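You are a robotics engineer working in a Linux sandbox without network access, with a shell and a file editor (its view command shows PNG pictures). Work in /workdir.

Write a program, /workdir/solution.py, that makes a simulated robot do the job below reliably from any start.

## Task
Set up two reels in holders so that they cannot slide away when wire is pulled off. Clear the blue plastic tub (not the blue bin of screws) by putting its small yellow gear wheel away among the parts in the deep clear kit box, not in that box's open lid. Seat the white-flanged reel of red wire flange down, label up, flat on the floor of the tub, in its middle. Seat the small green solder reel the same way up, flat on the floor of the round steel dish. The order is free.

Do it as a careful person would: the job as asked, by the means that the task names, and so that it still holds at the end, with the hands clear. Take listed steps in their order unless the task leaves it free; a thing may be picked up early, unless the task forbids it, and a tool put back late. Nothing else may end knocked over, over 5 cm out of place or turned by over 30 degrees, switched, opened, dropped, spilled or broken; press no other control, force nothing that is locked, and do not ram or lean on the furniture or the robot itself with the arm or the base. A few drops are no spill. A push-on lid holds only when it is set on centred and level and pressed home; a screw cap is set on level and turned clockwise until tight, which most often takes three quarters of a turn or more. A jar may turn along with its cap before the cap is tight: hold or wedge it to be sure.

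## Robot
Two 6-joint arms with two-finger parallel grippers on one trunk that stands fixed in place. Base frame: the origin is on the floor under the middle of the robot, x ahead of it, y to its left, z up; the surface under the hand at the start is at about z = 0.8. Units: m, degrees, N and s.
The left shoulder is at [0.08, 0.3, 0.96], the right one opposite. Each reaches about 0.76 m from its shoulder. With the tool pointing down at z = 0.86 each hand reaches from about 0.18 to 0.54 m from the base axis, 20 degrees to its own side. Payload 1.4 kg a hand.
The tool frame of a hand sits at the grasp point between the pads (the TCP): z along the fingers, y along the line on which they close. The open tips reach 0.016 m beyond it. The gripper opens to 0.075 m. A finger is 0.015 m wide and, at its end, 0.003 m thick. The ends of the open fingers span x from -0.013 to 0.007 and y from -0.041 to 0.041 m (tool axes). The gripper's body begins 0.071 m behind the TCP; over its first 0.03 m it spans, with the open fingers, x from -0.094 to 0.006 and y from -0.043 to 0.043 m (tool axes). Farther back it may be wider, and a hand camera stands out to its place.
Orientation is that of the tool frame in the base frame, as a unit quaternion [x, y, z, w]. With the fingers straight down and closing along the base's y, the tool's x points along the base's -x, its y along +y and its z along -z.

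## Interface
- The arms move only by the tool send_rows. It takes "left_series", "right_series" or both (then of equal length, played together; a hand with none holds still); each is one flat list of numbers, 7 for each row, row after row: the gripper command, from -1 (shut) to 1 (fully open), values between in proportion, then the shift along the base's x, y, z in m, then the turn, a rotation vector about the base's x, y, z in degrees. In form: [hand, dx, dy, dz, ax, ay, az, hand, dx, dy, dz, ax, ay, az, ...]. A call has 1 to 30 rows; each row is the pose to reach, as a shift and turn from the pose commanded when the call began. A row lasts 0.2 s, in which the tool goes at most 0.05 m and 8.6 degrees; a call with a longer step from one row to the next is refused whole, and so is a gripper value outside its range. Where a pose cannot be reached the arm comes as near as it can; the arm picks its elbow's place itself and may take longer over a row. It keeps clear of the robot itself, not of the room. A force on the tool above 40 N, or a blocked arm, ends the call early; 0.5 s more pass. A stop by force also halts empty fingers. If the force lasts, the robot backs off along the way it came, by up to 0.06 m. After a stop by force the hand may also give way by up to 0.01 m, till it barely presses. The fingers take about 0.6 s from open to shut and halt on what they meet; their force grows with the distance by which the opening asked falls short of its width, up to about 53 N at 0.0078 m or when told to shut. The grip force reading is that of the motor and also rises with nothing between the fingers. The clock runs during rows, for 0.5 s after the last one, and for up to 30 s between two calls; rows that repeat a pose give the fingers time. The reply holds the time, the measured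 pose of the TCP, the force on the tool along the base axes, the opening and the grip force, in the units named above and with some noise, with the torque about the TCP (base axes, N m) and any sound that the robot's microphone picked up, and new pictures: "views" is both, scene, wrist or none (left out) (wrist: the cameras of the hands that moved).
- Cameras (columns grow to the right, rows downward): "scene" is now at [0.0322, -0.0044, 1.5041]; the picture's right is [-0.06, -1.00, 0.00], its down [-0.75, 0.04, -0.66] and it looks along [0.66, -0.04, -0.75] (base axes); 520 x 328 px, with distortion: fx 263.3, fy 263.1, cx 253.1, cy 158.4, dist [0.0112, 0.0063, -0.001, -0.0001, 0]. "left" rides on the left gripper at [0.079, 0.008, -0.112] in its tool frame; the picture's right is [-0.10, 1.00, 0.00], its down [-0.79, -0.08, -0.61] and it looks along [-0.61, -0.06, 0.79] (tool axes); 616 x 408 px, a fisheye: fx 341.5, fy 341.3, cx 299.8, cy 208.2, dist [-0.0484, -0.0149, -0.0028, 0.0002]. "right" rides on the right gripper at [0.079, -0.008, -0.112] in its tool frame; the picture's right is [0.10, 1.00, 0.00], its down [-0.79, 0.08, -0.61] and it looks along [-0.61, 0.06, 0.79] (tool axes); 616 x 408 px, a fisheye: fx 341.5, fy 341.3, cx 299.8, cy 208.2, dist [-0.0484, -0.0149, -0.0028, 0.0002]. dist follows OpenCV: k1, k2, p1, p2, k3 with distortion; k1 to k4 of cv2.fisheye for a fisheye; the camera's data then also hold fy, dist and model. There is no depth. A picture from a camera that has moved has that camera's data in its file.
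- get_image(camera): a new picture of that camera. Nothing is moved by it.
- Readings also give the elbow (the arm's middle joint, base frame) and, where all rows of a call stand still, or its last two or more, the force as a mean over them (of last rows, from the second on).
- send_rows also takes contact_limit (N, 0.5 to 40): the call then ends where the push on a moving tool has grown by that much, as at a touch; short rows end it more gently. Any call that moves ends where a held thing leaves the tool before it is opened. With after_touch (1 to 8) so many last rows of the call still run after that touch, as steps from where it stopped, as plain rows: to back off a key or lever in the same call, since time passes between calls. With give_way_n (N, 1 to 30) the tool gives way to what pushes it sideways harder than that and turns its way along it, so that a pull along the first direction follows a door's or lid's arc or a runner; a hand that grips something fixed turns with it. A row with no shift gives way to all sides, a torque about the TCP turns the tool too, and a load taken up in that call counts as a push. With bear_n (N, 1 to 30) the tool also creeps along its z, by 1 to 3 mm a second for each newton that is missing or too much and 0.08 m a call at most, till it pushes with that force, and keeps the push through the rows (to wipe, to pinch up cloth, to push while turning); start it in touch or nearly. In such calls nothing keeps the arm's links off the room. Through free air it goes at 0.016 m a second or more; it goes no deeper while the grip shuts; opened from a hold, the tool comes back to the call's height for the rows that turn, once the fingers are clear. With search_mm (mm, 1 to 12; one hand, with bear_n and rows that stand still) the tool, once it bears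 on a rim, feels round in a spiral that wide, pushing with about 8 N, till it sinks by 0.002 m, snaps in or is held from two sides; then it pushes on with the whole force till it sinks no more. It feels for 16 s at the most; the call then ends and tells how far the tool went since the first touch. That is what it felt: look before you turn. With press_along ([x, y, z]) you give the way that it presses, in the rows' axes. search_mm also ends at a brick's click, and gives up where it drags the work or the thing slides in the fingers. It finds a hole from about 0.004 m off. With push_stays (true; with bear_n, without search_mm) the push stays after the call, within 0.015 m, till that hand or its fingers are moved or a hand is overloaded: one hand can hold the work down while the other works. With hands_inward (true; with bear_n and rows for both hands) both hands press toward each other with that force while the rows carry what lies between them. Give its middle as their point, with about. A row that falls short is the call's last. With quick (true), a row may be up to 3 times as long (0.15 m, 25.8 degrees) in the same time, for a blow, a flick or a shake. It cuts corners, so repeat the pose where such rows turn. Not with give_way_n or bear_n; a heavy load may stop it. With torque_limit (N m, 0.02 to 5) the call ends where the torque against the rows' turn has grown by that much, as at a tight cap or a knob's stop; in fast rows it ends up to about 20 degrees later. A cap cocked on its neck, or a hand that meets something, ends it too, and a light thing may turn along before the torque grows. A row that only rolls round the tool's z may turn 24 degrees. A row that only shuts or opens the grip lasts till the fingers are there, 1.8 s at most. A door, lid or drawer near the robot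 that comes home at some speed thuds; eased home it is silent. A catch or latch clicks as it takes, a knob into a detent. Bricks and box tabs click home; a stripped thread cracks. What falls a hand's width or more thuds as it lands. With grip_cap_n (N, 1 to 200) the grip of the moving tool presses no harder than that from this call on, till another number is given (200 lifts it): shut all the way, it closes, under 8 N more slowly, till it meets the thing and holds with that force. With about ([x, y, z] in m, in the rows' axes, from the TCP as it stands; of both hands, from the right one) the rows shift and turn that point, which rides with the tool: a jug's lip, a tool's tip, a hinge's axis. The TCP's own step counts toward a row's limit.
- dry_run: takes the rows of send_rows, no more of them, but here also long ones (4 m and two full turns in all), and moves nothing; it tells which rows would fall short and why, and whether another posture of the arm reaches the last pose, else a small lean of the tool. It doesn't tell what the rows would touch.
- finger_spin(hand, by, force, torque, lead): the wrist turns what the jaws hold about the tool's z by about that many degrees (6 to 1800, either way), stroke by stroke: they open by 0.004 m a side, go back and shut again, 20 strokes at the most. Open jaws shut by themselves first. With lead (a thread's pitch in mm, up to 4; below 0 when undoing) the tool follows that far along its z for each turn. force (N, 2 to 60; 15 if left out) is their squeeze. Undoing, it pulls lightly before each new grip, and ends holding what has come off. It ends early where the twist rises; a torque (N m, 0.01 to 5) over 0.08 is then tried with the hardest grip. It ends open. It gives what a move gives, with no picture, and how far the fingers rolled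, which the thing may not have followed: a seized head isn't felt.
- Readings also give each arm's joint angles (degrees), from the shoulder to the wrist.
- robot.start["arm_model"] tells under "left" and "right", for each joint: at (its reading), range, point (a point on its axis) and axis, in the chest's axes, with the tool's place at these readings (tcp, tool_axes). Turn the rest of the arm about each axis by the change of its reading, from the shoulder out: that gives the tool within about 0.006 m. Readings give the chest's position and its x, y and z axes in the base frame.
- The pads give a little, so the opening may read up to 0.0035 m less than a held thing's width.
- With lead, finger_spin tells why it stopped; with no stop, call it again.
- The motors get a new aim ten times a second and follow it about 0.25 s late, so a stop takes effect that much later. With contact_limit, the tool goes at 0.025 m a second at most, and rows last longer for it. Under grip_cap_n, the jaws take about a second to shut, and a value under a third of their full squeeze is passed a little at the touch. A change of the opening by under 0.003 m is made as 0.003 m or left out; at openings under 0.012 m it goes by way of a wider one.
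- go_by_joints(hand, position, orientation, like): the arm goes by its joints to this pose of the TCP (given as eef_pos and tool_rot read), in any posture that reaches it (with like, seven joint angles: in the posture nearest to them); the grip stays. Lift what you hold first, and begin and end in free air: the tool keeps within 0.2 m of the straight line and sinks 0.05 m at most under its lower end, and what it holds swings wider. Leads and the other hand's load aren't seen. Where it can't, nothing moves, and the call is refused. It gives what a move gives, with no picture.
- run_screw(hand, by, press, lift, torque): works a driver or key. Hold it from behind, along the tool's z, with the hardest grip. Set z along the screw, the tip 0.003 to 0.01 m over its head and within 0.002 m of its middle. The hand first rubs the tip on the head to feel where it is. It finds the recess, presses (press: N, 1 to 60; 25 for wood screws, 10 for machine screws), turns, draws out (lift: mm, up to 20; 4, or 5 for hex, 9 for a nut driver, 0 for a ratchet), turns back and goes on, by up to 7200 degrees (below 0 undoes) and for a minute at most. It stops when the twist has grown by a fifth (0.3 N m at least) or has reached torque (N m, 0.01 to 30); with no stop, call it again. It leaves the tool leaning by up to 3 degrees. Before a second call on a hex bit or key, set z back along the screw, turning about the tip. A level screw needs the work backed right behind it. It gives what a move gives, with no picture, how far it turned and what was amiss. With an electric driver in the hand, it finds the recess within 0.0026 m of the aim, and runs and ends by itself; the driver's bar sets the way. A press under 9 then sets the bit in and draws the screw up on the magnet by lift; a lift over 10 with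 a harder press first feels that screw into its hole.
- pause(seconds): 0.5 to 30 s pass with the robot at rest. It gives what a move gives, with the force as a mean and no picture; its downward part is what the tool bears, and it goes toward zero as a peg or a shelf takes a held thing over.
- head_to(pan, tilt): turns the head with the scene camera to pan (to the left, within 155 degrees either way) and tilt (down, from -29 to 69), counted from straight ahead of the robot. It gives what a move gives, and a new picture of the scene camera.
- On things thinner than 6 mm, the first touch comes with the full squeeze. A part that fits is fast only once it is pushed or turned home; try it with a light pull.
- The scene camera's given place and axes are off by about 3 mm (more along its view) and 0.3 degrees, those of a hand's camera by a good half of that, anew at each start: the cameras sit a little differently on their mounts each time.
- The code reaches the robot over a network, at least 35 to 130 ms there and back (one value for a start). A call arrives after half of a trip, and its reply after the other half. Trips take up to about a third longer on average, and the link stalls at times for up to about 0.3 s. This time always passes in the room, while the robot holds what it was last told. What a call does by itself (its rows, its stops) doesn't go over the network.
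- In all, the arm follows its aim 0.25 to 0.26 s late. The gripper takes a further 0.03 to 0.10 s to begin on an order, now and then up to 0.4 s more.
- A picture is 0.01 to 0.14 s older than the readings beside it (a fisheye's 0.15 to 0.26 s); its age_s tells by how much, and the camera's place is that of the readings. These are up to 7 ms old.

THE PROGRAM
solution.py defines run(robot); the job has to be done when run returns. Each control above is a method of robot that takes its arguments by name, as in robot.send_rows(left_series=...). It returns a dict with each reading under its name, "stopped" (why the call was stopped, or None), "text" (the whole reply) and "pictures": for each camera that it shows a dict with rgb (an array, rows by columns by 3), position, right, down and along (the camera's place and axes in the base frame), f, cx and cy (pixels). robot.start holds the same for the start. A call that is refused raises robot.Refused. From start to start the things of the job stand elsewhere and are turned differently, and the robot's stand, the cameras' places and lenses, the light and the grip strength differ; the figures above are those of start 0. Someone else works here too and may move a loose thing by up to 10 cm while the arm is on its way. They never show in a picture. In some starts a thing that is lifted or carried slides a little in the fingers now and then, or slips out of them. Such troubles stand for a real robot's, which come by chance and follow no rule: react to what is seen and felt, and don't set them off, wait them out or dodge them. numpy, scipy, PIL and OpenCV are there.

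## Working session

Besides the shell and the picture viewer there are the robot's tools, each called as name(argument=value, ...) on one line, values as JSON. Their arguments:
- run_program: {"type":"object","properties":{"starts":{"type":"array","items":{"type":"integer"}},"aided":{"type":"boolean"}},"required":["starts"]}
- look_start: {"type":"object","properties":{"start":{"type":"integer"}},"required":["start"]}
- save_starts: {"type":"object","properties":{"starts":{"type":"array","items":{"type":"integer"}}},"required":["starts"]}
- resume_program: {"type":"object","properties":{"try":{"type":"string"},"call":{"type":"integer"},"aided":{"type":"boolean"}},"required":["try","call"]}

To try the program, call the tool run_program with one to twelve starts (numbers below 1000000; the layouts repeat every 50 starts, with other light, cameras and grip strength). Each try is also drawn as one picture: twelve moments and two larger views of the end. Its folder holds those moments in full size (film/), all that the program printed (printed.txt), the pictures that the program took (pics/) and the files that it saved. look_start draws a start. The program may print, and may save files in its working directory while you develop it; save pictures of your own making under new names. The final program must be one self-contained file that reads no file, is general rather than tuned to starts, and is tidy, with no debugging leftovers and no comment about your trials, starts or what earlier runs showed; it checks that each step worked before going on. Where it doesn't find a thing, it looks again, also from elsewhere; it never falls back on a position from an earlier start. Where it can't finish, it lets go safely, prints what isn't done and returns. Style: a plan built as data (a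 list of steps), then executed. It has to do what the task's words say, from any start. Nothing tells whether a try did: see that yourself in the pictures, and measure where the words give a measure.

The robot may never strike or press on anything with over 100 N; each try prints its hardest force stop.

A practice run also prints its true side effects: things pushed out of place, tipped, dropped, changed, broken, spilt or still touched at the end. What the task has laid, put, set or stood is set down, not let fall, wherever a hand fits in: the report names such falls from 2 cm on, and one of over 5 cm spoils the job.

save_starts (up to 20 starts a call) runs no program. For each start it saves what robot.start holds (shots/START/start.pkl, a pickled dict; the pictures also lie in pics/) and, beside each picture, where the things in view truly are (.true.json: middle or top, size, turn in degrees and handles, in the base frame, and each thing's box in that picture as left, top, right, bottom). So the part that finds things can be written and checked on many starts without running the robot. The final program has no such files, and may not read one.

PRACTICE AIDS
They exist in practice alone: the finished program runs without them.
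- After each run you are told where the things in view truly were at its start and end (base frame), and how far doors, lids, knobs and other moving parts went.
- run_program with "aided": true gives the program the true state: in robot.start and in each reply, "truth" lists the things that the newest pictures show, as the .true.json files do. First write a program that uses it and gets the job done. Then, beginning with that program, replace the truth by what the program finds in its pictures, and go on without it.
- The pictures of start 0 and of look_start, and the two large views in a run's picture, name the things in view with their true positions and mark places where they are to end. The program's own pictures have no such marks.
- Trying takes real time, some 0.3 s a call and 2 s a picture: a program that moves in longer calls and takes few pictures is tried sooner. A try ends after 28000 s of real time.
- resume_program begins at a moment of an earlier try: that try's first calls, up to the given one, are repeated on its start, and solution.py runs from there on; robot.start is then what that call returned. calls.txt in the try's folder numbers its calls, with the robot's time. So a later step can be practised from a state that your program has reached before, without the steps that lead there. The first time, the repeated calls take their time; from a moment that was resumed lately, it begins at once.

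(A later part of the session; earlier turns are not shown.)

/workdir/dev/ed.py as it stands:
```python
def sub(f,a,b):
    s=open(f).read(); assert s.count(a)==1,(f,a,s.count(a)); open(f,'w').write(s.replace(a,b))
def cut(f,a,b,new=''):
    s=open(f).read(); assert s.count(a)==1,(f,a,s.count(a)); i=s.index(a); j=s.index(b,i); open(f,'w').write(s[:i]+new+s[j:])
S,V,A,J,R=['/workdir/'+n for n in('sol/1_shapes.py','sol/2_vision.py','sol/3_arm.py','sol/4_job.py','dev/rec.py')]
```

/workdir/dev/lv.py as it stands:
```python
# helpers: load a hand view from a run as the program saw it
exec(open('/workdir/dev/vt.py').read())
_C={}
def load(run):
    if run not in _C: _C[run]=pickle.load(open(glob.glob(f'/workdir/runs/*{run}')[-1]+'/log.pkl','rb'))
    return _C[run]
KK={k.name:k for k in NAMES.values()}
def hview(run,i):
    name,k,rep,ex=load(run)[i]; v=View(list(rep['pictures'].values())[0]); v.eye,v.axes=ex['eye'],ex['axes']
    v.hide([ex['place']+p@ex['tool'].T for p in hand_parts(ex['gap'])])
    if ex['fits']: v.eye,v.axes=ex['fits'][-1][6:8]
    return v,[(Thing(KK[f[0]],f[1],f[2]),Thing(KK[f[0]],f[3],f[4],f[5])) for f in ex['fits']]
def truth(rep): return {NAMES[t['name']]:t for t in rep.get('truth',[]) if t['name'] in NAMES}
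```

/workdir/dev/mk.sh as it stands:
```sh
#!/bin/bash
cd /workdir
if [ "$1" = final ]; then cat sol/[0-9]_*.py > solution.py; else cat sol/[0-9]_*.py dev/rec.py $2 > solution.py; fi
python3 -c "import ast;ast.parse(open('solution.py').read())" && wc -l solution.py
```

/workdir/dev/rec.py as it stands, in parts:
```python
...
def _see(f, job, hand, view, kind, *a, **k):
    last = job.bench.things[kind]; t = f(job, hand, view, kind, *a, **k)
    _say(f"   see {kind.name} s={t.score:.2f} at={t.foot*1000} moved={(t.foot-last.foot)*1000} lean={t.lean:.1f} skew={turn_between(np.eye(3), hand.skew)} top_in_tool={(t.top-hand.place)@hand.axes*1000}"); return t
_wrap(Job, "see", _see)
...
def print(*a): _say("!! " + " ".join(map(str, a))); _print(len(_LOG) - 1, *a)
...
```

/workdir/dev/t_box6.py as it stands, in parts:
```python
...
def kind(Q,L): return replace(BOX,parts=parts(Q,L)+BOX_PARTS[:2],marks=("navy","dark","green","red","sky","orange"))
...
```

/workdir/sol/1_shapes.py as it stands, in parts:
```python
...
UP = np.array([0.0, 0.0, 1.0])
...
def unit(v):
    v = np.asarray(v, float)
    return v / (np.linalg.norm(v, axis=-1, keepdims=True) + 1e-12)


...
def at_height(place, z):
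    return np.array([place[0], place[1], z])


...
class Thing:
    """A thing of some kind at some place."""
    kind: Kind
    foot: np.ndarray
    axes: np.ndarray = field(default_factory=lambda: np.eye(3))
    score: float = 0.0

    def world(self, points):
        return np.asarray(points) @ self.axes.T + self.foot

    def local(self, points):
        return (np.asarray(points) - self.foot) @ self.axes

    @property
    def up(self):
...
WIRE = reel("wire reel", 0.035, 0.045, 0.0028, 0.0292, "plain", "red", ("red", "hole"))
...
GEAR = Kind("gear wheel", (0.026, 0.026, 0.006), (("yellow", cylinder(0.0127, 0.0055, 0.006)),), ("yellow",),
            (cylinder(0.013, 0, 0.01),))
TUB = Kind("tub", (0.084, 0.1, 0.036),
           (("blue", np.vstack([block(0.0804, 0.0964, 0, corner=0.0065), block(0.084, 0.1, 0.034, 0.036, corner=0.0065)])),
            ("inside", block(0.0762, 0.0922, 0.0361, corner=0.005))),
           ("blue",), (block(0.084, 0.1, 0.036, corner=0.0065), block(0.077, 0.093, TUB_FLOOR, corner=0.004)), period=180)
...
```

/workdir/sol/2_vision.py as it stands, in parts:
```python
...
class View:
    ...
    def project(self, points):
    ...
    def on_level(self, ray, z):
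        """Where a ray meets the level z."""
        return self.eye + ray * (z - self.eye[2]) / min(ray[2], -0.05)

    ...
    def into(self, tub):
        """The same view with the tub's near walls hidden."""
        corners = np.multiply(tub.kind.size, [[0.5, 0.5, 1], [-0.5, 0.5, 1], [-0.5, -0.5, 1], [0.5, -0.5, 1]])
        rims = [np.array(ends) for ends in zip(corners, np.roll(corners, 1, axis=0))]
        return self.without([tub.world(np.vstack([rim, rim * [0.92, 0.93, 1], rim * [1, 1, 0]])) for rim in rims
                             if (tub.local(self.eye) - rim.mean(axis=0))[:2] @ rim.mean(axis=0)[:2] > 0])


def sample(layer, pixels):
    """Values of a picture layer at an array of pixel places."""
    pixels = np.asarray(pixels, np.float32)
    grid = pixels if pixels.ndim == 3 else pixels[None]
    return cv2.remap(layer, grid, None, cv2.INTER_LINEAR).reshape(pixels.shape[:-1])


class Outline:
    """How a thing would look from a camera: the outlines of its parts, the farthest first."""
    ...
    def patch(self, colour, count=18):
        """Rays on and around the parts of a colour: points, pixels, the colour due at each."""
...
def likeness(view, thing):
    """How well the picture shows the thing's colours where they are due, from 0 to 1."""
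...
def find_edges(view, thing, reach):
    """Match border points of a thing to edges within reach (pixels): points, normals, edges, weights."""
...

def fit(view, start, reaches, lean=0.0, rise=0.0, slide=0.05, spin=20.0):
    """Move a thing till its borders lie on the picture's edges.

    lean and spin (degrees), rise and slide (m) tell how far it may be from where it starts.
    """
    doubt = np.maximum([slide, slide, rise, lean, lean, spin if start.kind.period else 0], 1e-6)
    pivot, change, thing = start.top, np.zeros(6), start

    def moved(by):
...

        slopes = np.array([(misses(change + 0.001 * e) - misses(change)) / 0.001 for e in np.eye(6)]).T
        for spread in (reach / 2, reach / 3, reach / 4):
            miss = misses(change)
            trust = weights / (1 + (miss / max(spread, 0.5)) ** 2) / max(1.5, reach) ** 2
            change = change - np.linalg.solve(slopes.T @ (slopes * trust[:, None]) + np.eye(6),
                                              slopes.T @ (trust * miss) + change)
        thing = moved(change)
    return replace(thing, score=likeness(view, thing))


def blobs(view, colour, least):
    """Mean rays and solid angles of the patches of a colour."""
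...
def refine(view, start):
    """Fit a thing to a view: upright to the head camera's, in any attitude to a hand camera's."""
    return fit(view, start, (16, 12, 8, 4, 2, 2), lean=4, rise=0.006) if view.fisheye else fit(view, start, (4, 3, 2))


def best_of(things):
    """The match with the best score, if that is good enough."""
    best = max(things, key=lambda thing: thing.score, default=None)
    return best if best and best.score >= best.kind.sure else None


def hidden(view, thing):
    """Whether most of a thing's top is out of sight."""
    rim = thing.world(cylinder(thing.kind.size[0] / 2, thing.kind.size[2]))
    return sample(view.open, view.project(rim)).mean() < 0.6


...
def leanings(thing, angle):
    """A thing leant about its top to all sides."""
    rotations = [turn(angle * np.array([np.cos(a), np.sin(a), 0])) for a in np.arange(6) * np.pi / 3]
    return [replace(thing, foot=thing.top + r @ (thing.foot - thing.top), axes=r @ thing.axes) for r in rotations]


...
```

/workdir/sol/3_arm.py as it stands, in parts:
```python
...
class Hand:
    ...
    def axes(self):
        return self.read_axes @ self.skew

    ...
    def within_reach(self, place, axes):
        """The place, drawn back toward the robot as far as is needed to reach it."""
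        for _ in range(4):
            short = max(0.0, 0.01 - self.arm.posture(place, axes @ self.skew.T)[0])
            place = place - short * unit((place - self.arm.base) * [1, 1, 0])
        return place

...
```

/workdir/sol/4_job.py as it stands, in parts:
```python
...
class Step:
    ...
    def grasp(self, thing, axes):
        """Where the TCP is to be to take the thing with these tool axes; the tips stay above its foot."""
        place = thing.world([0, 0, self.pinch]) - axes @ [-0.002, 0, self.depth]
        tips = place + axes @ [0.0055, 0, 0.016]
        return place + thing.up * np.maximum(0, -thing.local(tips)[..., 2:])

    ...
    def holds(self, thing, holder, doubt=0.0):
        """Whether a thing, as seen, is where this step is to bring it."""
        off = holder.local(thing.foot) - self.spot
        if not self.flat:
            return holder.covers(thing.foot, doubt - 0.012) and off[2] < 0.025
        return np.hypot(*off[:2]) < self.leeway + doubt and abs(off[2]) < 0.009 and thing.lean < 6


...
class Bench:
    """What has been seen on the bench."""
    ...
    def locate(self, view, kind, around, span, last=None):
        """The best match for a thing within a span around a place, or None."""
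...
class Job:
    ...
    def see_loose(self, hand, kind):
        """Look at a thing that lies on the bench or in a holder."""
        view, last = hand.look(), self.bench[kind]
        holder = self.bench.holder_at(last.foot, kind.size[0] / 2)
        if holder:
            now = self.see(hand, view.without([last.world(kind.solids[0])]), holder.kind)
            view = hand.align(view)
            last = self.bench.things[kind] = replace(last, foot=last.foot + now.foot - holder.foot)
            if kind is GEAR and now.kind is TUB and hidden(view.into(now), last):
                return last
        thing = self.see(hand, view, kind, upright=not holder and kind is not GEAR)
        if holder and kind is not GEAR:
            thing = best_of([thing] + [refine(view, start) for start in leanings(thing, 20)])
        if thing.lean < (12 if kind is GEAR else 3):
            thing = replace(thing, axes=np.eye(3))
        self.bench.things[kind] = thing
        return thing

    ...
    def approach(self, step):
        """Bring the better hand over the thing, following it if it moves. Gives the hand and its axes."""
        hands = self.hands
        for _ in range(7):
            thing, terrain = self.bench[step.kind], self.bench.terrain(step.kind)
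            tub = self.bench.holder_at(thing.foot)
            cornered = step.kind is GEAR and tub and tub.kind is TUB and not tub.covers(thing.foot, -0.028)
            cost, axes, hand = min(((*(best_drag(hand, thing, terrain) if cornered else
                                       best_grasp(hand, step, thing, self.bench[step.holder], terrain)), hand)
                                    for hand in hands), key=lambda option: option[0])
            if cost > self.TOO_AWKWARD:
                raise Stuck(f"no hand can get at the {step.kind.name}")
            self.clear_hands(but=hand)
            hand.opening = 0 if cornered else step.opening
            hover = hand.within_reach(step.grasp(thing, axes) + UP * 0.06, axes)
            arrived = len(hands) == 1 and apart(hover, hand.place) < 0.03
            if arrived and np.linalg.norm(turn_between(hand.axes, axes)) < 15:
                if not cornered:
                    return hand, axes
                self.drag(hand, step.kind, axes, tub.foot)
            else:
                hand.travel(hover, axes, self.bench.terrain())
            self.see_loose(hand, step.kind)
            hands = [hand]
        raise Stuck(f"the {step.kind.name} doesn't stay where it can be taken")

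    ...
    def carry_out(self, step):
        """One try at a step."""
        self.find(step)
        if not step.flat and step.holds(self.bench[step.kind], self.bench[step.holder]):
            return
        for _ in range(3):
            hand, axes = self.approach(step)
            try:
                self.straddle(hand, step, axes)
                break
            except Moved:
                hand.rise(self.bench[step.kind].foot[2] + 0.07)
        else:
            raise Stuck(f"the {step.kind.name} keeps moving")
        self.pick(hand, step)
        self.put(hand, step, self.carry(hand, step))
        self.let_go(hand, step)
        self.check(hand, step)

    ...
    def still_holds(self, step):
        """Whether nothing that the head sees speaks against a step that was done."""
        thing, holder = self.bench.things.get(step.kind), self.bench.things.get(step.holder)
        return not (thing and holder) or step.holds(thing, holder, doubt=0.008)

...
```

```bash
cd /workdir && cat > tmp/e.py <<'E'
exec(open('/workdir/dev/ed.py').read())
sub(S,"    score: float = 0.0\n","    score: float = 0.0      # how well its colours were seen\n    support: float = 0.0    # how well its borders were\n")
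sub(V,"    return replace(thing, score=likeness(view, thing))\n\n\ndef blobs","    return replace(thing, score=likeness(view, thing), support=edge_support(view, thing))\n\n\ndef blobs")
sub(V,"def fit(view, start,",'''def edge_support(view, thing):
    """The share of a thing's borders that lie on edges of the picture."""
    points, normals, edges, weights = find_edges(view, thing, 2)
    if not len(weights):
        return 0.0
    return float(np.mean(weights * np.exp(-0.5 * ((view.project(points) - edges) * normals).sum(axis=1) ** 2)))


def fit(view, start,''')
cut(V,"def best_of(things)","def hidden",'''def best_of(things):
    """The best of the matches that are good enough, or None."""
    return max((thing for thing in things if thing.score >= thing.kind.sure),
               key=lambda thing: thing.score * (thing.support + 0.05), default=None)


''')
sub(V,'''    for _ in range(3):
        points, pixels, due = Outline(view, thing).patch(colour)
        on = ((due == colour) | (due == "inside")) & (sample(view.open, pixels) > 0.5)
''','''    for least_open in (0, 0.5, 0.5):
        points, pixels, due = Outline(view, thing).patch(colour)
        on = ((due == colour) | (due == "inside")) & (sample(view.open, pixels) >= least_open)
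''')
sub(J,"hover = hand.within_reach(step.grasp(thing, axes) + UP * 0.06, axes)","hover = hand.within_reach(step.grasp(thing, axes) + UP * 0.06 - 0.008 * unit(axes[:, 2] * [1, 1, 0]), axes)")
sub(J,'''        if holder and kind is not GEAR:
            thing = best_of([thing] + [refine(view, start) for start in leanings(thing, 20)])
''','''        if holder and kind is not GEAR and thing.support < 0.45:
            thing = best_of([thing] + [refine(view, start) for start in leanings(thing, 15)])
''')
sub(J,'''        return not (thing and holder) or step.holds(thing, holder, doubt=0.008)''','''        return not (thing and holder) or thing.score < 0.62 or step.holds(thing, holder, doubt=0.012)''')
sub(J,'''            hand, axes = self.approach(step)
            try:''','''            hand, axes = self.approach(step)
            if step.holds(self.bench[step.kind], self.bench[step.holder]):
                return
            try:''')
sub(R,"s={t.score:.2f} at=","s={t.score:.2f}/{t.support:.2f} at=")
E
python3 tmp/e.py && dev/mk.sh && cat > tmp/t.py <<'E'
exec(open('/workdir/dev/lv.py').read())
v,F=hview('011_start1',77)
b=Bench(); t=b.locate(v,WIRE,F[0][0].foot,.14,F[0][0]); print(t.foot*1000,t.score,t.support)
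for run,i in(('011_start1',156),('011_start1',203),('011_start1',208),('011_start3',258),('011_start3',263)):
    v,F=hview(run,i); b=Bench(); b.things[TUB]=best_of([f for a,f in F if f.kind is TUB]); last=[a for a,f in F if f.kind is WIRE][0]
    t=b.locate(v,WIRE,last.foot,.14,last); print(t and (t.foot*1000,t.lean,t.score,t.support))
E
python3 tmp/t.py;  C=120,0,480,300 python3 dev/v.py 011_start3 3 1.2 258 263 
```

```text
1421 solution.pyTraceback (most recent call last):
  File "/workdir/tmp/t.py", line 3, in <module>
    b=Bench(); t=b.locate(v,WIRE,F[0][0].foot,.14,F[0][0]); print(t.foot*1000,t.score,t.support)
                                                                  ^^^^^^
AttributeError: 'NoneType' object has no attribute 'foot'
```

View /workdir/tmp/m.png

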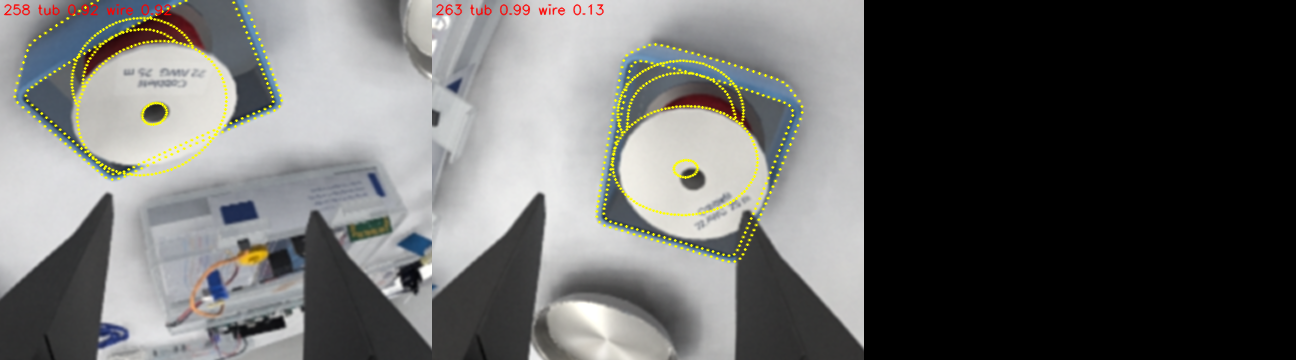

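```bash
cd /workdir && cat > tmp/t.py <<'E'
exec(open('/workdir/dev/lv.py').read())
def pob(view, thing, ray, area):
    colour = thing.kind.marks[0]
    z = np.mean([thing.world(points)[:, 2].mean() for name, points in thing.kind.parts if name == colour])
    goal = view.on_level(ray, z)
    thing = replace(thing, foot=thing.foot + at_height(goal - thing.middle, 0))
    for lo in (0,.5,.5,.5,.5,.5):
        points, pixels, due = Outline(view, thing).patch(colour)
        on = ((due == colour) | (due == "inside")) & (sample(view.open, pixels) >= lo)
        print('  ',thing.foot*1000,on.sum(),on.mean() * cv2.contourArea(cv2.convexHull(pixels.astype(np.float32))),area)
        if not on.any(): return
        thing = replace(thing, foot=thing.foot + goal - view.on_level(unit(points[on].mean(axis=0) - view.eye), z))
for run,i,z in(('011_start1',77,.8),('011_start3',263,.802)):
    v,F=hview(run,i); print(truth(load(run)[i][2])[WIRE]['centre'])
    if i==263: v=v.into(best_of([f for a,f in F if f.kind is TUB]))
    for ray,area in blobs(v,'red',60):
        u=v.project(v.eye+ray)[0]
        if abs(u[0]-310)<50 and u[1]<150: print(u); pob(v,Thing(WIRE,UP*z),ray,area)
E
python3 tmp/t.py
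```

```text
[0.379, -0.276, 0.822]
[303.9  21.5]
   [ 346.1 -279.2  800. ] 0 0.0 1280
[0.474, -0.082, 0.826]
[351.4  87.8]
   [ 476.5 -116.7  802. ] 0 0.0 688
```

```bash
cd /workdir && cat > tmp/e.py <<'E'
exec(open('/workdir/dev/ed.py').read())
sub(V,"    thing = replace(thing, foot=thing.foot + at_height(goal - thing.middle, 0))\n","    behind = 0.03 * unit(at_height(ray, 0))     # the mark lies on the side that faces the camera\n    thing = replace(thing, foot=thing.foot + at_height(goal - thing.middle, 0) + behind)\n")
E
python3 tmp/e.py && dev/mk.sh && cat > tmp/t.py <<'E'
exec(open('/workdir/dev/lv.py').read())
v,F=hview('011_start1',77)
b=Bench(); t=b.locate(v,WIRE,F[0][0].foot,.14,F[0][0]); print(t and (t.foot*1000,t.score,t.support))
for run,i in(('011_start1',156),('011_start1',203),('011_start1',208),('011_start3',258),('011_start3',263)):
    v,F=hview(run,i); b=Bench(); b.things[TUB]=best_of([f for a,f in F if f.kind is TUB]); last=[a for a,f in F if f.kind is WIRE][0]
    t=b.locate(v,WIRE,last.foot,.14,last); print(t and (t.foot*1000,t.lean,t.score,t.support))
E
python3 tmp/t.py; cat > dev/sm.py <<'E'
# sm.py prefix : compact verdict per run from the log's truth (aided runs only) and the program's prints
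exec(open('/workdir/dev/lv.py').read())
for d in sorted(glob.glob(f'/workdir/runs/{sys.argv[1]}*')):
    tr=open(d+'/trace.txt').read().split('\n'); print(d.split('/')[-1],' | '.join(l.strip()[:110] for l in tr if '!!' in l or 'Error' in l), '| drags',sum('== drag' in l for l in tr),'search',sum('== search' in l for l in tr))
E
```

```text
1422 solution.py
(array([ 374.8, -276.7,  797.7]), 0.943071186542511, 0.5306868712056044)
(array([477.2, -76.8, 801.7]), 0.6562455892484957, 0.9291744232177734, 0.7246260525699287)
(array([476.3, -77.7, 801.2]), 0.9826608212345047, 0.9978219866752625, 0.728608697037225)
(array([476.4, -75. , 801.6]), 1.5926420412228652, 0.8879914879798889, 0.7581733164255696)
(array([475.9, -84.8, 798.6]), 0.6335574413908263, 0.9259018301963806, 0.7183334158884467)
(array([475.2, -86.8, 800.8]), 0.355049228047144, 0.941514790058136, 0.7791275354975804)
```

run_program(starts=[4,5,6,7,8,10,11,12], aided=true)

```text
start 4: the program ran to its end; ended at 300 s after 236 calls; force stops 0; side effects: solder reel tipped; picture: runs/012_start4/film.png
truly, at the start (base frame, m): gear wheel middle [0.48, -0.13, 0.809], turned -180.0 degrees; deep kit box middle [0.714, -0.135, 0.827], turned 157.0 degrees; wire reel middle [0.402, -0.387, 0.822], turned -175.0 degrees; plastic cell tub middle [0.48, -0.13, 0.818], turned -180.0 degrees; solder reel middle [0.454, 0.205, 0.813], turned 87.0 degrees; dish top [0.404, 0.063, 0.814], turned 72.0 degrees; cross screwdriver middle [0.558, 0.335, 0.815], turned -87.0 degrees; supply power button middle [0.54, -0.396, 0.829], slid to -0.0 (shut 0.0, open 0.003); output button middle [0.521, -0.429, 0.829], slid to -0.0 (shut 0.0, open 0.003); marker pen middle [0.33, -0.46, 0.809], turned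 -100.0 degrees; voltage knob middle [0.483, -0.477, 0.884], turned to 0.0 degrees (shut 0.0, open 270.0); hex key middle [0.607, 0.405, 0.802], turned -100.0 degrees; steel parts dish middle [0.404, 0.063, 0.815], turned 72.0 degrees; bench power supply middle [0.561, -0.47, 0.864], turned -120.0 degrees; deep kit box catch middle [0.601, -0.134, 0.854], turned to 90.0 degrees (shut 0.0, open 90.0); servo plug middle [0.616, -0.138, 0.857], turned 167.0 degrees
truly, at the end (base frame, m): gear wheel middle [0.676, -0.146, 0.843], turned 169.0 degrees; deep kit box middle [0.714, -0.135, 0.827], turned 157.0 degrees; wire reel middle [0.476, -0.125, 0.826], turned -139.0 degrees; plastic cell tub middle [0.479, -0.124, 0.818], turned 179.0 degrees; solder reel middle [0.375, 0.077, 0.84], turned 66.0 degrees; dish top [0.404, 0.063, 0.814], turned 72.0 degrees; marker pen middle [0.33, -0.46, 0.809], turned -100.0 degrees; voltage knob middle [0.483, -0.477, 0.884], turned to 0.0 degrees (shut 0.0, open 270.0); masking tape middle [0.4, -0.62, 0.812], turned -180.0 degrees; output button middle [0.521, -0.429, 0.829], slid to -0.0 (shut 0.0, open 0.003); supply power button middle [0.54, -0.396, 0.829], slid to -0.0 (shut 0.0, open 0.003); bench power supply middle [0.561, -0.47, 0.864], turned -120.0 degrees; cross screwdriver middle [0.558, 0.335, 0.815], turned -87.0 degrees; hex key middle [0.607, 0.405, 0.802], turned -100.0 degrees; glass fuse middle [0.596, 0.5, 0.802], turned -90.0 degrees; wire offcut middle [0.382, -0.765, 0.802], turned -80.0 degrees
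truly, parts that move: supply power button slides from 0 (shut) to 3 (open) mm: -0 at the start, -0 to -0 on the way, -0 at the end; output button slides from 0 (shut) to 3 (open) mm: -0 at the start, -0 to -0 on the way, -0 at the end; voltage knob turns from 0 (shut) to 270 (open) degrees: 0 at the start, 0 to 0 on the way, 0 at the end; deep kit box catch turns from 0 (shut) to 90 (open) degrees: 90 at the start, 90 to 90 on the way, 90 at the end; deep kit box catch turns from 0 (shut) to 90 (open) degrees: 90 at the start, 90 to 90 on the way, 90 at the end; deep kit box catch turns from 0 (shut) to 90 (open) degrees: 90 at the start, 90 to 90 on the way, 90 at the end; thumb stick turns from -25 (shut) to 25 (open) degrees: -0 at the start, -0 to -0 on the way, -0 at the end; servo horn turns from -90 (shut) to 90 (open) degrees: -0 at the start, -0 to -0 on the way, -0 at the end
181 solder reel in the dish, try 1: the solder reel slipped out of the fingers
219 solder reel in the dish, try 2: the solder reel doesn't show in the right hand's camera
230 solder reel in the dish, try 3: the solder reel doesn't show in the left hand's camera
236 not done: solder reel in the dish (the solder reel doesn't show in the left hand's camera)

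start 5: the program ran to its end; ended at 203 s after 203 calls; force stops 0; side effects: none; picture: runs/012_start5/film.png
truly, at the start (base frame, m): gear wheel middle [0.48, -0.03, 0.809], turned -180.0 degrees; deep kit box middle [0.714, -0.035, 0.827], turned 157.0 degrees; wire reel middle [0.36, -0.168, 0.822], turned 171.0 degrees; plastic cell tub middle [0.48, -0.03, 0.818], turned -180.0 degrees; solder reel middle [0.407, 0.341, 0.813], turned -22.0 degrees; dish top [0.448, 0.143, 0.814], turned 120.0 degrees; marker pen middle [0.33, -0.36, 0.809], turned -100.0 degrees; output button middle [0.521, -0.329, 0.829], slid to -0.0 (shut 0.0, open 0.003); supply power button middle [0.54, -0.296, 0.829], slid to -0.0 (shut 0.0, open 0.003); steel parts dish middle [0.448, 0.143, 0.815], turned 120.0 degrees; bench power supply middle [0.561, -0.37, 0.864], turned -120.0 degrees; masking tape middle [0.4, -0.52, 0.812], turned -180.0 degrees; cross screwdriver middle [0.558, 0.435, 0.815], turned -87.0 degrees; hex key middle [0.607, 0.505, 0.802], turned -100.0 degrees; propeller nut middle [0.701, 0.19, 0.879], turned -180.0 degrees; anticlockwise propeller middle [0.692, 0.203, 0.873], turned -180.0 degrees
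truly, at the end (base frame, m): gear wheel middle [0.678, -0.044, 0.843], turned 176.0 degrees; deep kit box middle [0.714, -0.035, 0.827], turned 157.0 degrees; wire reel middle [0.477, -0.025, 0.826], turned 176.0 degrees; plastic cell tub middle [0.48, -0.023, 0.818], turned 180.0 degrees; solder reel middle [0.447, 0.147, 0.827], turned -55.0 degrees; dish top [0.448, 0.143, 0.814], turned 120.0 degrees; marker pen middle [0.33, -0.36, 0.809], turned -100.0 degrees; voltage knob middle [0.483, -0.377, 0.884], turned to 0.0 degrees (shut 0.0, open 270.0); masking tape middle [0.4, -0.52, 0.812], turned -180.0 degrees; output button middle [0.521, -0.329, 0.829], slid to -0.0 (shut 0.0, open 0.003); bench power supply middle [0.561, -0.37, 0.864], turned -120.0 degrees; wire offcut middle [0.382, -0.665, 0.802], turned -80.0 degrees; supply power button middle [0.54, -0.296, 0.829], slid to -0.0 (shut 0.0, open 0.003); cross screwdriver middle [0.558, 0.435, 0.815], turned -87.0 degrees; steel parts dish middle [0.448, 0.143, 0.815], turned 120.0 degrees; hex key middle [0.607, 0.505, 0.802], turned -100.0 degrees
truly, parts that move: output button slides from 0 (shut) to 3 (open) mm: -0 at the start, -0 to -0 on the way, -0 at the end; supply power button slides from 0 (shut) to 3 (open) mm: -0 at the start, -0 to -0 on the way, -0 at the end; deep kit box catch turns from 0 (shut) to 90 (open) degrees: 90 at the start, 90 to 90 on the way, 90 at the end; voltage knob turns from 0 (shut) to 270 (open) degrees: 0 at the start, 0 to 0 on the way, 0 at the end; deep kit box catch turns from 0 (shut) to 90 (open) degrees: 90 at the start, 90 to 90 on the way, 90 at the end; deep kit box catch turns from 0 (shut) to 90 (open) degrees: 90 at the start, 90 to 90 on the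 way, 90 at the end; thumb stick turns from -25 (shut) to 25 (open) degrees: -0 at the start, -0 to -0 on the way, -0 at the end; servo horn turns from -90 (shut) to 90 (open) degrees: -0 at the start, -0 to -0 on the way, -0 at the end
203 all done

start 6: the program ran to its end; ended at 210 s after 205 calls; force stops 0; side effects: none; picture: runs/012_start6/film.png
truly, at the start (base frame, m): gear wheel middle [0.48, -0.13, 0.809], turned -180.0 degrees; deep kit box middle [0.714, -0.135, 0.827], turned 157.0 degrees; wire reel middle [0.501, -0.259, 0.822], turned -161.0 degrees; plastic cell tub middle [0.48, -0.13, 0.818], turned -180.0 degrees; solder reel middle [0.428, 0.294, 0.813], turned -165.0 degrees; dish top [0.535, 0.129, 0.814], turned -178.0 degrees; cross screwdriver middle [0.558, 0.335, 0.815], turned -87.0 degrees; marker pen middle [0.33, -0.46, 0.809], turned -100.0 degrees; voltage knob middle [0.483, -0.477, 0.884], turned to 0.0 degrees (shut 0.0, open 270.0); steel parts dish middle [0.535, 0.129, 0.815], turned -178.0 degrees; hex key middle [0.607, 0.405, 0.802], turned -100.0 degrees; bench power supply middle [0.561, -0.47, 0.864], turned -120.0 degrees; deep kit box catch middle [0.601, -0.134, 0.854], turned to 90.0 degrees (shut 0.0, open 90.0); servo plug middle [0.616, -0.138, 0.857], turned 167.0 degrees; servo lead middle [0.663, -0.186, 0.863]; servo horn middle [0.687, -0.191, 0.866], turned to -0.0 degrees (shut -90.0, open 90.0)
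truly, at the end (base frame, m): gear wheel middle [0.677, -0.145, 0.843], turned 169.0 degrees; deep kit box middle [0.714, -0.135, 0.827], turned 157.0 degrees; wire reel middle [0.476, -0.125, 0.826], turned -139.0 degrees; plastic cell tub middle [0.479, -0.124, 0.818], turned 180.0 degrees; solder reel middle [0.531, 0.131, 0.827], turned 176.0 degrees; dish top [0.535, 0.129, 0.814], turned -178.0 degrees; marker pen middle [0.33, -0.46, 0.809], turned -100.0 degrees; voltage knob middle [0.483, -0.477, 0.884], turned to 0.0 degrees (shut 0.0, open 270.0); output button middle [0.521, -0.429, 0.829], slid to -0.0 (shut 0.0, open 0.003); masking tape middle [0.4, -0.62, 0.812], turned -180.0 degrees; supply power button middle [0.54, -0.396, 0.829], slid to -0.0 (shut 0.0, open 0.003); bench power supply middle [0.561, -0.47, 0.864], turned -120.0 degrees; cross screwdriver middle [0.558, 0.335, 0.815], turned -87.0 degrees; hex key middle [0.607, 0.405, 0.802], turned -100.0 degrees; wire offcut middle [0.382, -0.765, 0.802], turned -80.0 degrees; wire offcut middle [0.451, -0.742, 0.802], turned -150.0 degrees
truly, parts that move: voltage knob turns from 0 (shut) to 270 (open) degrees: 0 at the start, 0 to 0 on the way, 0 at the end; deep kit box catch turns from 0 (shut) to 90 (open) degrees: 90 at the start, 90 to 90 on the way, 90 at the end; servo horn turns from -90 (shut) to 90 (open) degrees: -0 at the start, -0 to -0 on the way, -0 at the end; deep kit box catch turns from 0 (shut) to 90 (open) degrees: 90 at the start, 90 to 90 on the way, 90 at the end; deep kit box catch turns from 0 (shut) to 90 (open) degrees: 90 at the start, 90 to 90 on the way, 90 at the end; thumb stick turns from -25 (shut) to 25 (open) degrees: -0 at the start, -0 to -0 on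 the way, -0 at the end; supply power button slides from 0 (shut) to 3 (open) mm: -0 at the start, -0 to -0 on the way, -0 at the end; output button slides from 0 (shut) to 3 (open) mm: -0 at the start, -0 to -0 on the way, -0 at the end
205 all done

start 7: the program ran to its end; ended at 208 s after 199 calls; force stops 0; side effects: none; picture: runs/012_start7/film.png
truly, at the start (base frame, m): gear wheel middle [0.48, -0.08, 0.809], turned -180.0 degrees; deep kit box middle [0.714, -0.085, 0.827], turned 157.0 degrees; wire reel middle [0.384, -0.2, 0.822], turned 31.0 degrees; plastic cell tub middle [0.48, -0.08, 0.818], turned -180.0 degrees; solder reel middle [0.448, 0.248, 0.813], turned -59.0 degrees; dish top [0.415, 0.072, 0.814], turned -67.0 degrees; marker pen middle [0.33, -0.41, 0.809], turned -100.0 degrees; voltage knob middle [0.483, -0.427, 0.884], turned to 0.0 degrees (shut 0.0, open 270.0); output button middle [0.521, -0.379, 0.829], slid to -0.0 (shut 0.0, open 0.003); supply power button middle [0.54, -0.346, 0.829], slid to -0.0 (shut 0.0, open 0.003); cross screwdriver middle [0.558, 0.385, 0.815], turned -87.0 degrees; bench power supply middle [0.561, -0.42, 0.864], turned -120.0 degrees; steel parts dish middle [0.415, 0.072, 0.815], turned -67.0 degrees; hex key middle [0.607, 0.455, 0.802], turned -100.0 degrees; masking tape middle [0.4, -0.57, 0.812], turned -180.0 degrees; deep kit box catch middle [0.601, -0.084, 0.854], turned to 90.0 degrees (shut 0.0, open 90.0)
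truly, at the end (base frame, m): gear wheel middle [0.679, -0.095, 0.843], turned -166.0 degrees; deep kit box middle [0.714, -0.085, 0.827], turned 157.0 degrees; wire reel middle [0.477, -0.077, 0.826], turned 46.0 degrees; plastic cell tub middle [0.481, -0.075, 0.818], turned 179.0 degrees; solder reel middle [0.414, 0.072, 0.827], turned -84.0 degrees; dish top [0.415, 0.072, 0.814], turned -67.0 degrees; marker pen middle [0.33, -0.41, 0.809], turned -100.0 degrees; voltage knob middle [0.483, -0.427, 0.884], turned to 0.0 degrees (shut 0.0, open 270.0); masking tape middle [0.4, -0.57, 0.812], turned -180.0 degrees; output button middle [0.521, -0.379, 0.829], slid to -0.0 (shut 0.0, open 0.003); bench power supply middle [0.561, -0.42, 0.864], turned -120.0 degrees; cross screwdriver middle [0.558, 0.385, 0.815], turned -87.0 degrees; wire offcut middle [0.382, -0.715, 0.802], turned -80.0 degrees; wire offcut middle [0.451, -0.692, 0.802], turned -150.0 degrees; hex key middle [0.607, 0.455, 0.802], turned -100.0 degrees; steel parts dish middle [0.415, 0.072, 0.815], turned -67.0 degrees
truly, parts that move: voltage knob turns from 0 (shut) to 270 (open) degrees: 0 at the start, 0 to 0 on the way, 0 at the end; output button slides from 0 (shut) to 3 (open) mm: -0 at the start, -0 to -0 on the way, -0 at the end; supply power button slides from 0 (shut) to 3 (open) mm: -0 at the start, -0 to -0 on the way, -0 at the end; deep kit box catch turns from 0 (shut) to 90 (open) degrees: 90 at the start, 90 to 90 on the way, 90 at the end; deep kit box catch turns from 0 (shut) to 90 (open) degrees: 90 at the start, 90 to 90 on the way, 90 at the end; deep kit box catch turns from 0 (shut) to 90 (open) degrees: 90 at the start, 90 to 90 on the way, 90 at the end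; thumb stick turns from -25 (shut) to 25 (open) degrees: -0 at the start, -0 to -0 on the way, -0 at the end; servo horn turns from -90 (shut) to 90 (open) degrees: -0 at the start, -0 to -0 on the way, -0 at the end
199 all done

start 8: the program ran to its end; ended at 211 s after 192 calls; force stops 0; side effects: none; picture: runs/012_start8/film.png
truly, at the start (base frame, m): gear wheel middle [0.48, -0.03, 0.809], turned -180.0 degrees; deep kit box middle [0.714, -0.035, 0.827], turned 157.0 degrees; wire reel middle [0.33, -0.132, 0.822], turned 176.0 degrees; plastic cell tub middle [0.48, -0.03, 0.818], turned -180.0 degrees; solder reel middle [0.417, 0.271, 0.813], turned -128.0 degrees; dish top [0.384, 0.131, 0.814], turned 124.0 degrees; marker pen middle [0.33, -0.36, 0.809], turned -100.0 degrees; output button middle [0.521, -0.329, 0.829], slid to -0.0 (shut 0.0, open 0.003); supply power button middle [0.54, -0.296, 0.829], slid to -0.0 (shut 0.0, open 0.003); bench power supply middle [0.561, -0.37, 0.864], turned -120.0 degrees; steel parts dish middle [0.384, 0.131, 0.815], turned 124.0 degrees; cross screwdriver middle [0.558, 0.435, 0.815], turned -87.0 degrees; masking tape middle [0.4, -0.52, 0.812], turned -180.0 degrees; hex key middle [0.607, 0.505, 0.802], turned -100.0 degrees; propeller nut middle [0.701, 0.19, 0.879], turned -180.0 degrees; anticlockwise propeller middle [0.692, 0.203, 0.873], turned -180.0 degrees
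truly, at the end (base frame, m): gear wheel middle [0.68, -0.043, 0.843], turned -168.0 degrees; deep kit box middle [0.714, -0.035, 0.827], turned 157.0 degrees; wire reel middle [0.477, -0.025, 0.826], turned 173.0 degrees; plastic cell tub middle [0.48, -0.024, 0.818], turned 180.0 degrees; solder reel middle [0.384, 0.131, 0.827], turned -151.0 degrees; dish top [0.384, 0.131, 0.814], turned 124.0 degrees; marker pen middle [0.33, -0.36, 0.809], turned -100.0 degrees; voltage knob middle [0.483, -0.377, 0.884], turned to 0.0 degrees (shut 0.0, open 270.0); masking tape middle [0.4, -0.52, 0.812], turned -180.0 degrees; output button middle [0.521, -0.329, 0.829], slid to -0.0 (shut 0.0, open 0.003); bench power supply middle [0.561, -0.37, 0.864], turned -120.0 degrees; wire offcut middle [0.382, -0.665, 0.802], turned -80.0 degrees; supply power button middle [0.54, -0.296, 0.829], slid to -0.0 (shut 0.0, open 0.003); cross screwdriver middle [0.558, 0.435, 0.815], turned -87.0 degrees; wire offcut middle [0.451, -0.642, 0.802], turned -150.0 degrees; steel parts dish middle [0.384, 0.131, 0.815], turned 124.0 degrees
truly, parts that move: output button slides from 0 (shut) to 3 (open) mm: -0 at the start, -0 to -0 on the way, -0 at the end; supply power button slides from 0 (shut) to 3 (open) mm: -0 at the start, -0 to -0 on the way, -0 at the end; deep kit box catch turns from 0 (shut) to 90 (open) degrees: 90 at the start, 90 to 90 on the way, 90 at the end; servo horn turns from -90 (shut) to 90 (open) degrees: -0 at the start, -0 to -0 on the way, -0 at the end; voltage knob turns from 0 (shut) to 270 (open) degrees: 0 at the start, 0 to 0 on the way, 0 at the end; deep kit box catch turns from 0 (shut) to 90 (open) degrees: 90 at the start, 90 to 90 on the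 way, 90 at the end; deep kit box catch turns from 0 (shut) to 90 (open) degrees: 90 at the start, 90 to 90 on the way, 90 at the end; thumb stick turns from -25 (shut) to 25 (open) degrees: -0 at the start, -0 to -0 on the way, -0 at the end
192 all done

start 10: the program ran to its end; ended at 197 s after 195 calls; force stops 0; side effects: none; picture: runs/012_start10/film.png
truly, at the start (base frame, m): gear wheel middle [0.53, -0.03, 0.809], turned -180.0 degrees; deep kit box middle [0.764, -0.035, 0.827], turned 157.0 degrees; wire reel middle [0.398, -0.182, 0.822], turned 144.0 degrees; plastic cell tub middle [0.53, -0.03, 0.818], turned -180.0 degrees; solder reel middle [0.459, 0.307, 0.813], turned -154.0 degrees; dish top [0.449, 0.158, 0.814], turned -102.0 degrees; marker pen middle [0.38, -0.36, 0.809], turned -100.0 degrees; voltage knob middle [0.533, -0.377, 0.884], turned to 0.0 degrees (shut 0.0, open 270.0); steel parts dish middle [0.449, 0.158, 0.815], turned -102.0 degrees; output button middle [0.571, -0.329, 0.829], slid to -0.0 (shut 0.0, open 0.003); supply power button middle [0.59, -0.296, 0.829], slid to -0.0 (shut 0.0, open 0.003); bench power supply middle [0.611, -0.37, 0.864], turned -120.0 degrees; masking tape middle [0.45, -0.52, 0.812], turned -180.0 degrees; cross screwdriver middle [0.608, 0.435, 0.815], turned -87.0 degrees; hex key middle [0.657, 0.505, 0.802], turned -100.0 degrees; wire offcut middle [0.501, -0.642, 0.802], turned -150.0 degrees
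truly, at the end (base frame, m): gear wheel middle [0.731, -0.044, 0.843], turned -173.0 degrees; deep kit box middle [0.764, -0.035, 0.827], turned 157.0 degrees; wire reel middle [0.53, -0.024, 0.826], turned 154.0 degrees; plastic cell tub middle [0.531, -0.022, 0.818], turned 180.0 degrees; solder reel middle [0.449, 0.16, 0.827], turned -170.0 degrees; dish top [0.449, 0.158, 0.814], turned -101.0 degrees; marker pen middle [0.38, -0.36, 0.809], turned -100.0 degrees; masking tape middle [0.45, -0.52, 0.812], turned -180.0 degrees; voltage knob middle [0.533, -0.377, 0.884], turned to 0.0 degrees (shut 0.0, open 270.0); wire offcut middle [0.432, -0.665, 0.802], turned -80.0 degrees; output button middle [0.571, -0.329, 0.829], slid to -0.0 (shut 0.0, open 0.003); steel parts dish middle [0.449, 0.158, 0.815], turned -101.0 degrees; bench power supply middle [0.611, -0.37, 0.864], turned -120.0 degrees; cross screwdriver middle [0.608, 0.435, 0.815], turned -87.0 degrees; supply power button middle [0.59, -0.296, 0.829], slid to -0.0 (shut 0.0, open 0.003); hex key middle [0.657, 0.505, 0.802], turned -100.0 degrees
truly, parts that move: voltage knob turns from 0 (shut) to 270 (open) degrees: 0 at the start, 0 to 0 on the way, 0 at the end; output button slides from 0 (shut) to 3 (open) mm: -0 at the start, -0 to -0 on the way, -0 at the end; supply power button slides from 0 (shut) to 3 (open) mm: -0 at the start, -0 to -0 on the way, -0 at the end; deep kit box catch turns from 0 (shut) to 90 (open) degrees: 90 at the start, 90 to 90 on the way, 90 at the end; deep kit box catch turns from 0 (shut) to 90 (open) degrees: 90 at the start, 90 to 90 on the way, 90 at the end; deep kit box catch turns from 0 (shut) to 90 (open) degrees: 90 at the start, 90 to 90 on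 the way, 90 at the end; thumb stick turns from -25 (shut) to 25 (open) degrees: -0 at the start, -0 to -0 on the way, -0 at the end; servo horn turns from -90 (shut) to 90 (open) degrees: -0 at the start, -0 to -0 on the way, -0 at the end
195 all done

start 11: the program ran to its end; ended at 204 s after 207 calls; force stops 0; side effects: none; picture: runs/012_start11/film.png
truly, at the start (base frame, m): gear wheel middle [0.48, -0.18, 0.809], turned -180.0 degrees; deep kit box middle [0.714, -0.185, 0.827], turned 157.0 degrees; wire reel middle [0.392, -0.366, 0.822], turned 121.0 degrees; plastic cell tub middle [0.48, -0.18, 0.818], turned -180.0 degrees; solder reel middle [0.482, 0.216, 0.813], turned 79.0 degrees; dish top [0.588, 0.082, 0.814], turned 92.0 degrees; cross screwdriver middle [0.558, 0.285, 0.815], turned -87.0 degrees; supply power button middle [0.54, -0.446, 0.829], slid to -0.0 (shut 0.0, open 0.003); hex key middle [0.607, 0.355, 0.802], turned -100.0 degrees; output button middle [0.521, -0.479, 0.829], slid to -0.0 (shut 0.0, open 0.003); marker pen middle [0.33, -0.51, 0.809], turned -100.0 degrees; deep kit box catch middle [0.601, -0.184, 0.854], turned to 90.0 degrees (shut 0.0, open 90.0); voltage knob middle [0.483, -0.527, 0.884], turned to 0.0 degrees (shut 0.0, open 270.0); servo plug middle [0.616, -0.188, 0.857], turned 167.0 degrees; servo lead middle [0.663, -0.236, 0.863]; bench power supply middle [0.561, -0.52, 0.864], turned -120.0 degrees
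truly, at the end (base frame, m): gear wheel middle [0.68, -0.197, 0.843], turned -179.0 degrees; deep kit box middle [0.714, -0.185, 0.827], turned 157.0 degrees; wire reel middle [0.482, -0.177, 0.826], turned 164.0 degrees; plastic cell tub middle [0.482, -0.175, 0.818], turned 179.0 degrees; solder reel middle [0.59, 0.081, 0.827], turned 64.0 degrees; dish top [0.588, 0.082, 0.814], turned 92.0 degrees; marker pen middle [0.33, -0.51, 0.809], turned -100.0 degrees; voltage knob middle [0.483, -0.527, 0.884], turned to 0.0 degrees (shut 0.0, open 270.0); output button middle [0.521, -0.479, 0.829], slid to -0.0 (shut 0.0, open 0.003); supply power button middle [0.54, -0.446, 0.829], slid to -0.0 (shut 0.0, open 0.003); masking tape middle [0.4, -0.67, 0.812], turned -180.0 degrees; bench power supply middle [0.561, -0.52, 0.864], turned -120.0 degrees; cross screwdriver middle [0.558, 0.285, 0.815], turned -87.0 degrees; hex key middle [0.607, 0.355, 0.802], turned -100.0 degrees
truly, parts that move: supply power button slides from 0 (shut) to 3 (open) mm: -0 at the start, -0 to -0 on the way, -0 at the end; output button slides from 0 (shut) to 3 (open) mm: -0 at the start, -0 to -0 on the way, -0 at the end; deep kit box catch turns from 0 (shut) to 90 (open) degrees: 90 at the start, 90 to 90 on the way, 90 at the end; voltage knob turns from 0 (shut) to 270 (open) degrees: 0 at the start, 0 to 0 on the way, 0 at the end; deep kit box catch turns from 0 (shut) to 90 (open) degrees: 90 at the start, 90 to 90 on the way, 90 at the end; deep kit box catch turns from 0 (shut) to 90 (open) degrees: 90 at the start, 90 to 90 on the way, 90 at the end; thumb stick turns from -25 (shut) to 25 (open) degrees: -0 at the start, -0 to -0 on the way, -0 at the end; servo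 horn turns from -90 (shut) to 90 (open) degrees: -0 at the start, -0 to -0 on the way, -0 at the end
207 all done

start 12: the program ran to its end; ended at 210 s after 203 calls; force stops 0; side effects: none; picture: runs/012_start12/film.png
truly, at the start (base frame, m): gear wheel middle [0.48, -0.08, 0.809], turned -180.0 degrees; deep kit box middle [0.714, -0.085, 0.827], turned 157.0 degrees; wire reel middle [0.358, -0.116, 0.822], turned 96.0 degrees; plastic cell tub middle [0.48, -0.08, 0.818], turned -180.0 degrees; solder reel middle [0.315, 0.118, 0.813], turned 94.0 degrees; dish top [0.45, 0.082, 0.814], turned -19.0 degrees; marker pen middle [0.33, -0.41, 0.809], turned -100.0 degrees; voltage knob middle [0.483, -0.427, 0.884], turned to 0.0 degrees (shut 0.0, open 270.0); output button middle [0.521, -0.379, 0.829], slid to -0.0 (shut 0.0, open 0.003); supply power button middle [0.54, -0.346, 0.829], slid to -0.0 (shut 0.0, open 0.003); cross screwdriver middle [0.558, 0.385, 0.815], turned -87.0 degrees; bench power supply middle [0.561, -0.42, 0.864], turned -120.0 degrees; steel parts dish middle [0.45, 0.082, 0.815], turned -19.0 degrees; hex key middle [0.607, 0.455, 0.802], turned -100.0 degrees; masking tape middle [0.4, -0.57, 0.812], turned -180.0 degrees; deep kit box catch middle [0.601, -0.084, 0.854], turned to 90.0 degrees (shut 0.0, open 90.0)
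truly, at the end (base frame, m): gear wheel middle [0.679, -0.097, 0.843], turned -180.0 degrees; deep kit box middle [0.714, -0.085, 0.827], turned 157.0 degrees; wire reel middle [0.479, -0.084, 0.826], turned 101.0 degrees; plastic cell tub middle [0.482, -0.081, 0.818], turned -180.0 degrees; solder reel middle [0.452, 0.081, 0.827], turned 96.0 degrees; dish top [0.45, 0.082, 0.814], turned -20.0 degrees; marker pen middle [0.33, -0.41, 0.809], turned -100.0 degrees; voltage knob middle [0.483, -0.427, 0.884], turned to 0.0 degrees (shut 0.0, open 270.0); masking tape middle [0.4, -0.57, 0.812], turned -180.0 degrees; output button middle [0.521, -0.379, 0.829], slid to -0.0 (shut 0.0, open 0.003); bench power supply middle [0.561, -0.42, 0.864], turned -120.0 degrees; supply power button middle [0.54, -0.346, 0.829], slid to -0.0 (shut 0.0, open 0.003); cross screwdriver middle [0.558, 0.385, 0.815], turned -87.0 degrees; wire offcut middle [0.382, -0.715, 0.802], turned -80.0 degrees; hex key middle [0.607, 0.455, 0.802], turned -100.0 degrees; steel parts dish middle [0.45, 0.082, 0.815], turned -20.0 degrees
truly, parts that move: voltage knob turns from 0 (shut) to 270 (open) degrees: 0 at the start, 0 to 0 on the way, 0 at the end; output button slides from 0 (shut) to 3 (open) mm: -0 at the start, -0 to -0 on the way, -0 at the end; supply power button slides from 0 (shut) to 3 (open) mm: -0 at the start, -0 to -0 on the way, -0 at the end; deep kit box catch turns from 0 (shut) to 90 (open) degrees: 90 at the start, 90 to 90 on the way, 90 at the end; servo horn turns from -90 (shut) to 90 (open) degrees: -0 at the start, -0 to -0 on the way, -0 at the end; deep kit box catch turns from 0 (shut) to 90 (open) degrees: 90 at the start, 90 to 90 on the way,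 90 at the end; deep kit box catch turns from 0 (shut) to 90 (open) degrees: 90 at the start, 90 to 90 on the way, 90 at the end; thumb stick turns from -25 (shut) to 25 (open) degrees: -0 at the start, -0 to -0 on the way, -0 at the end
203 all done
```

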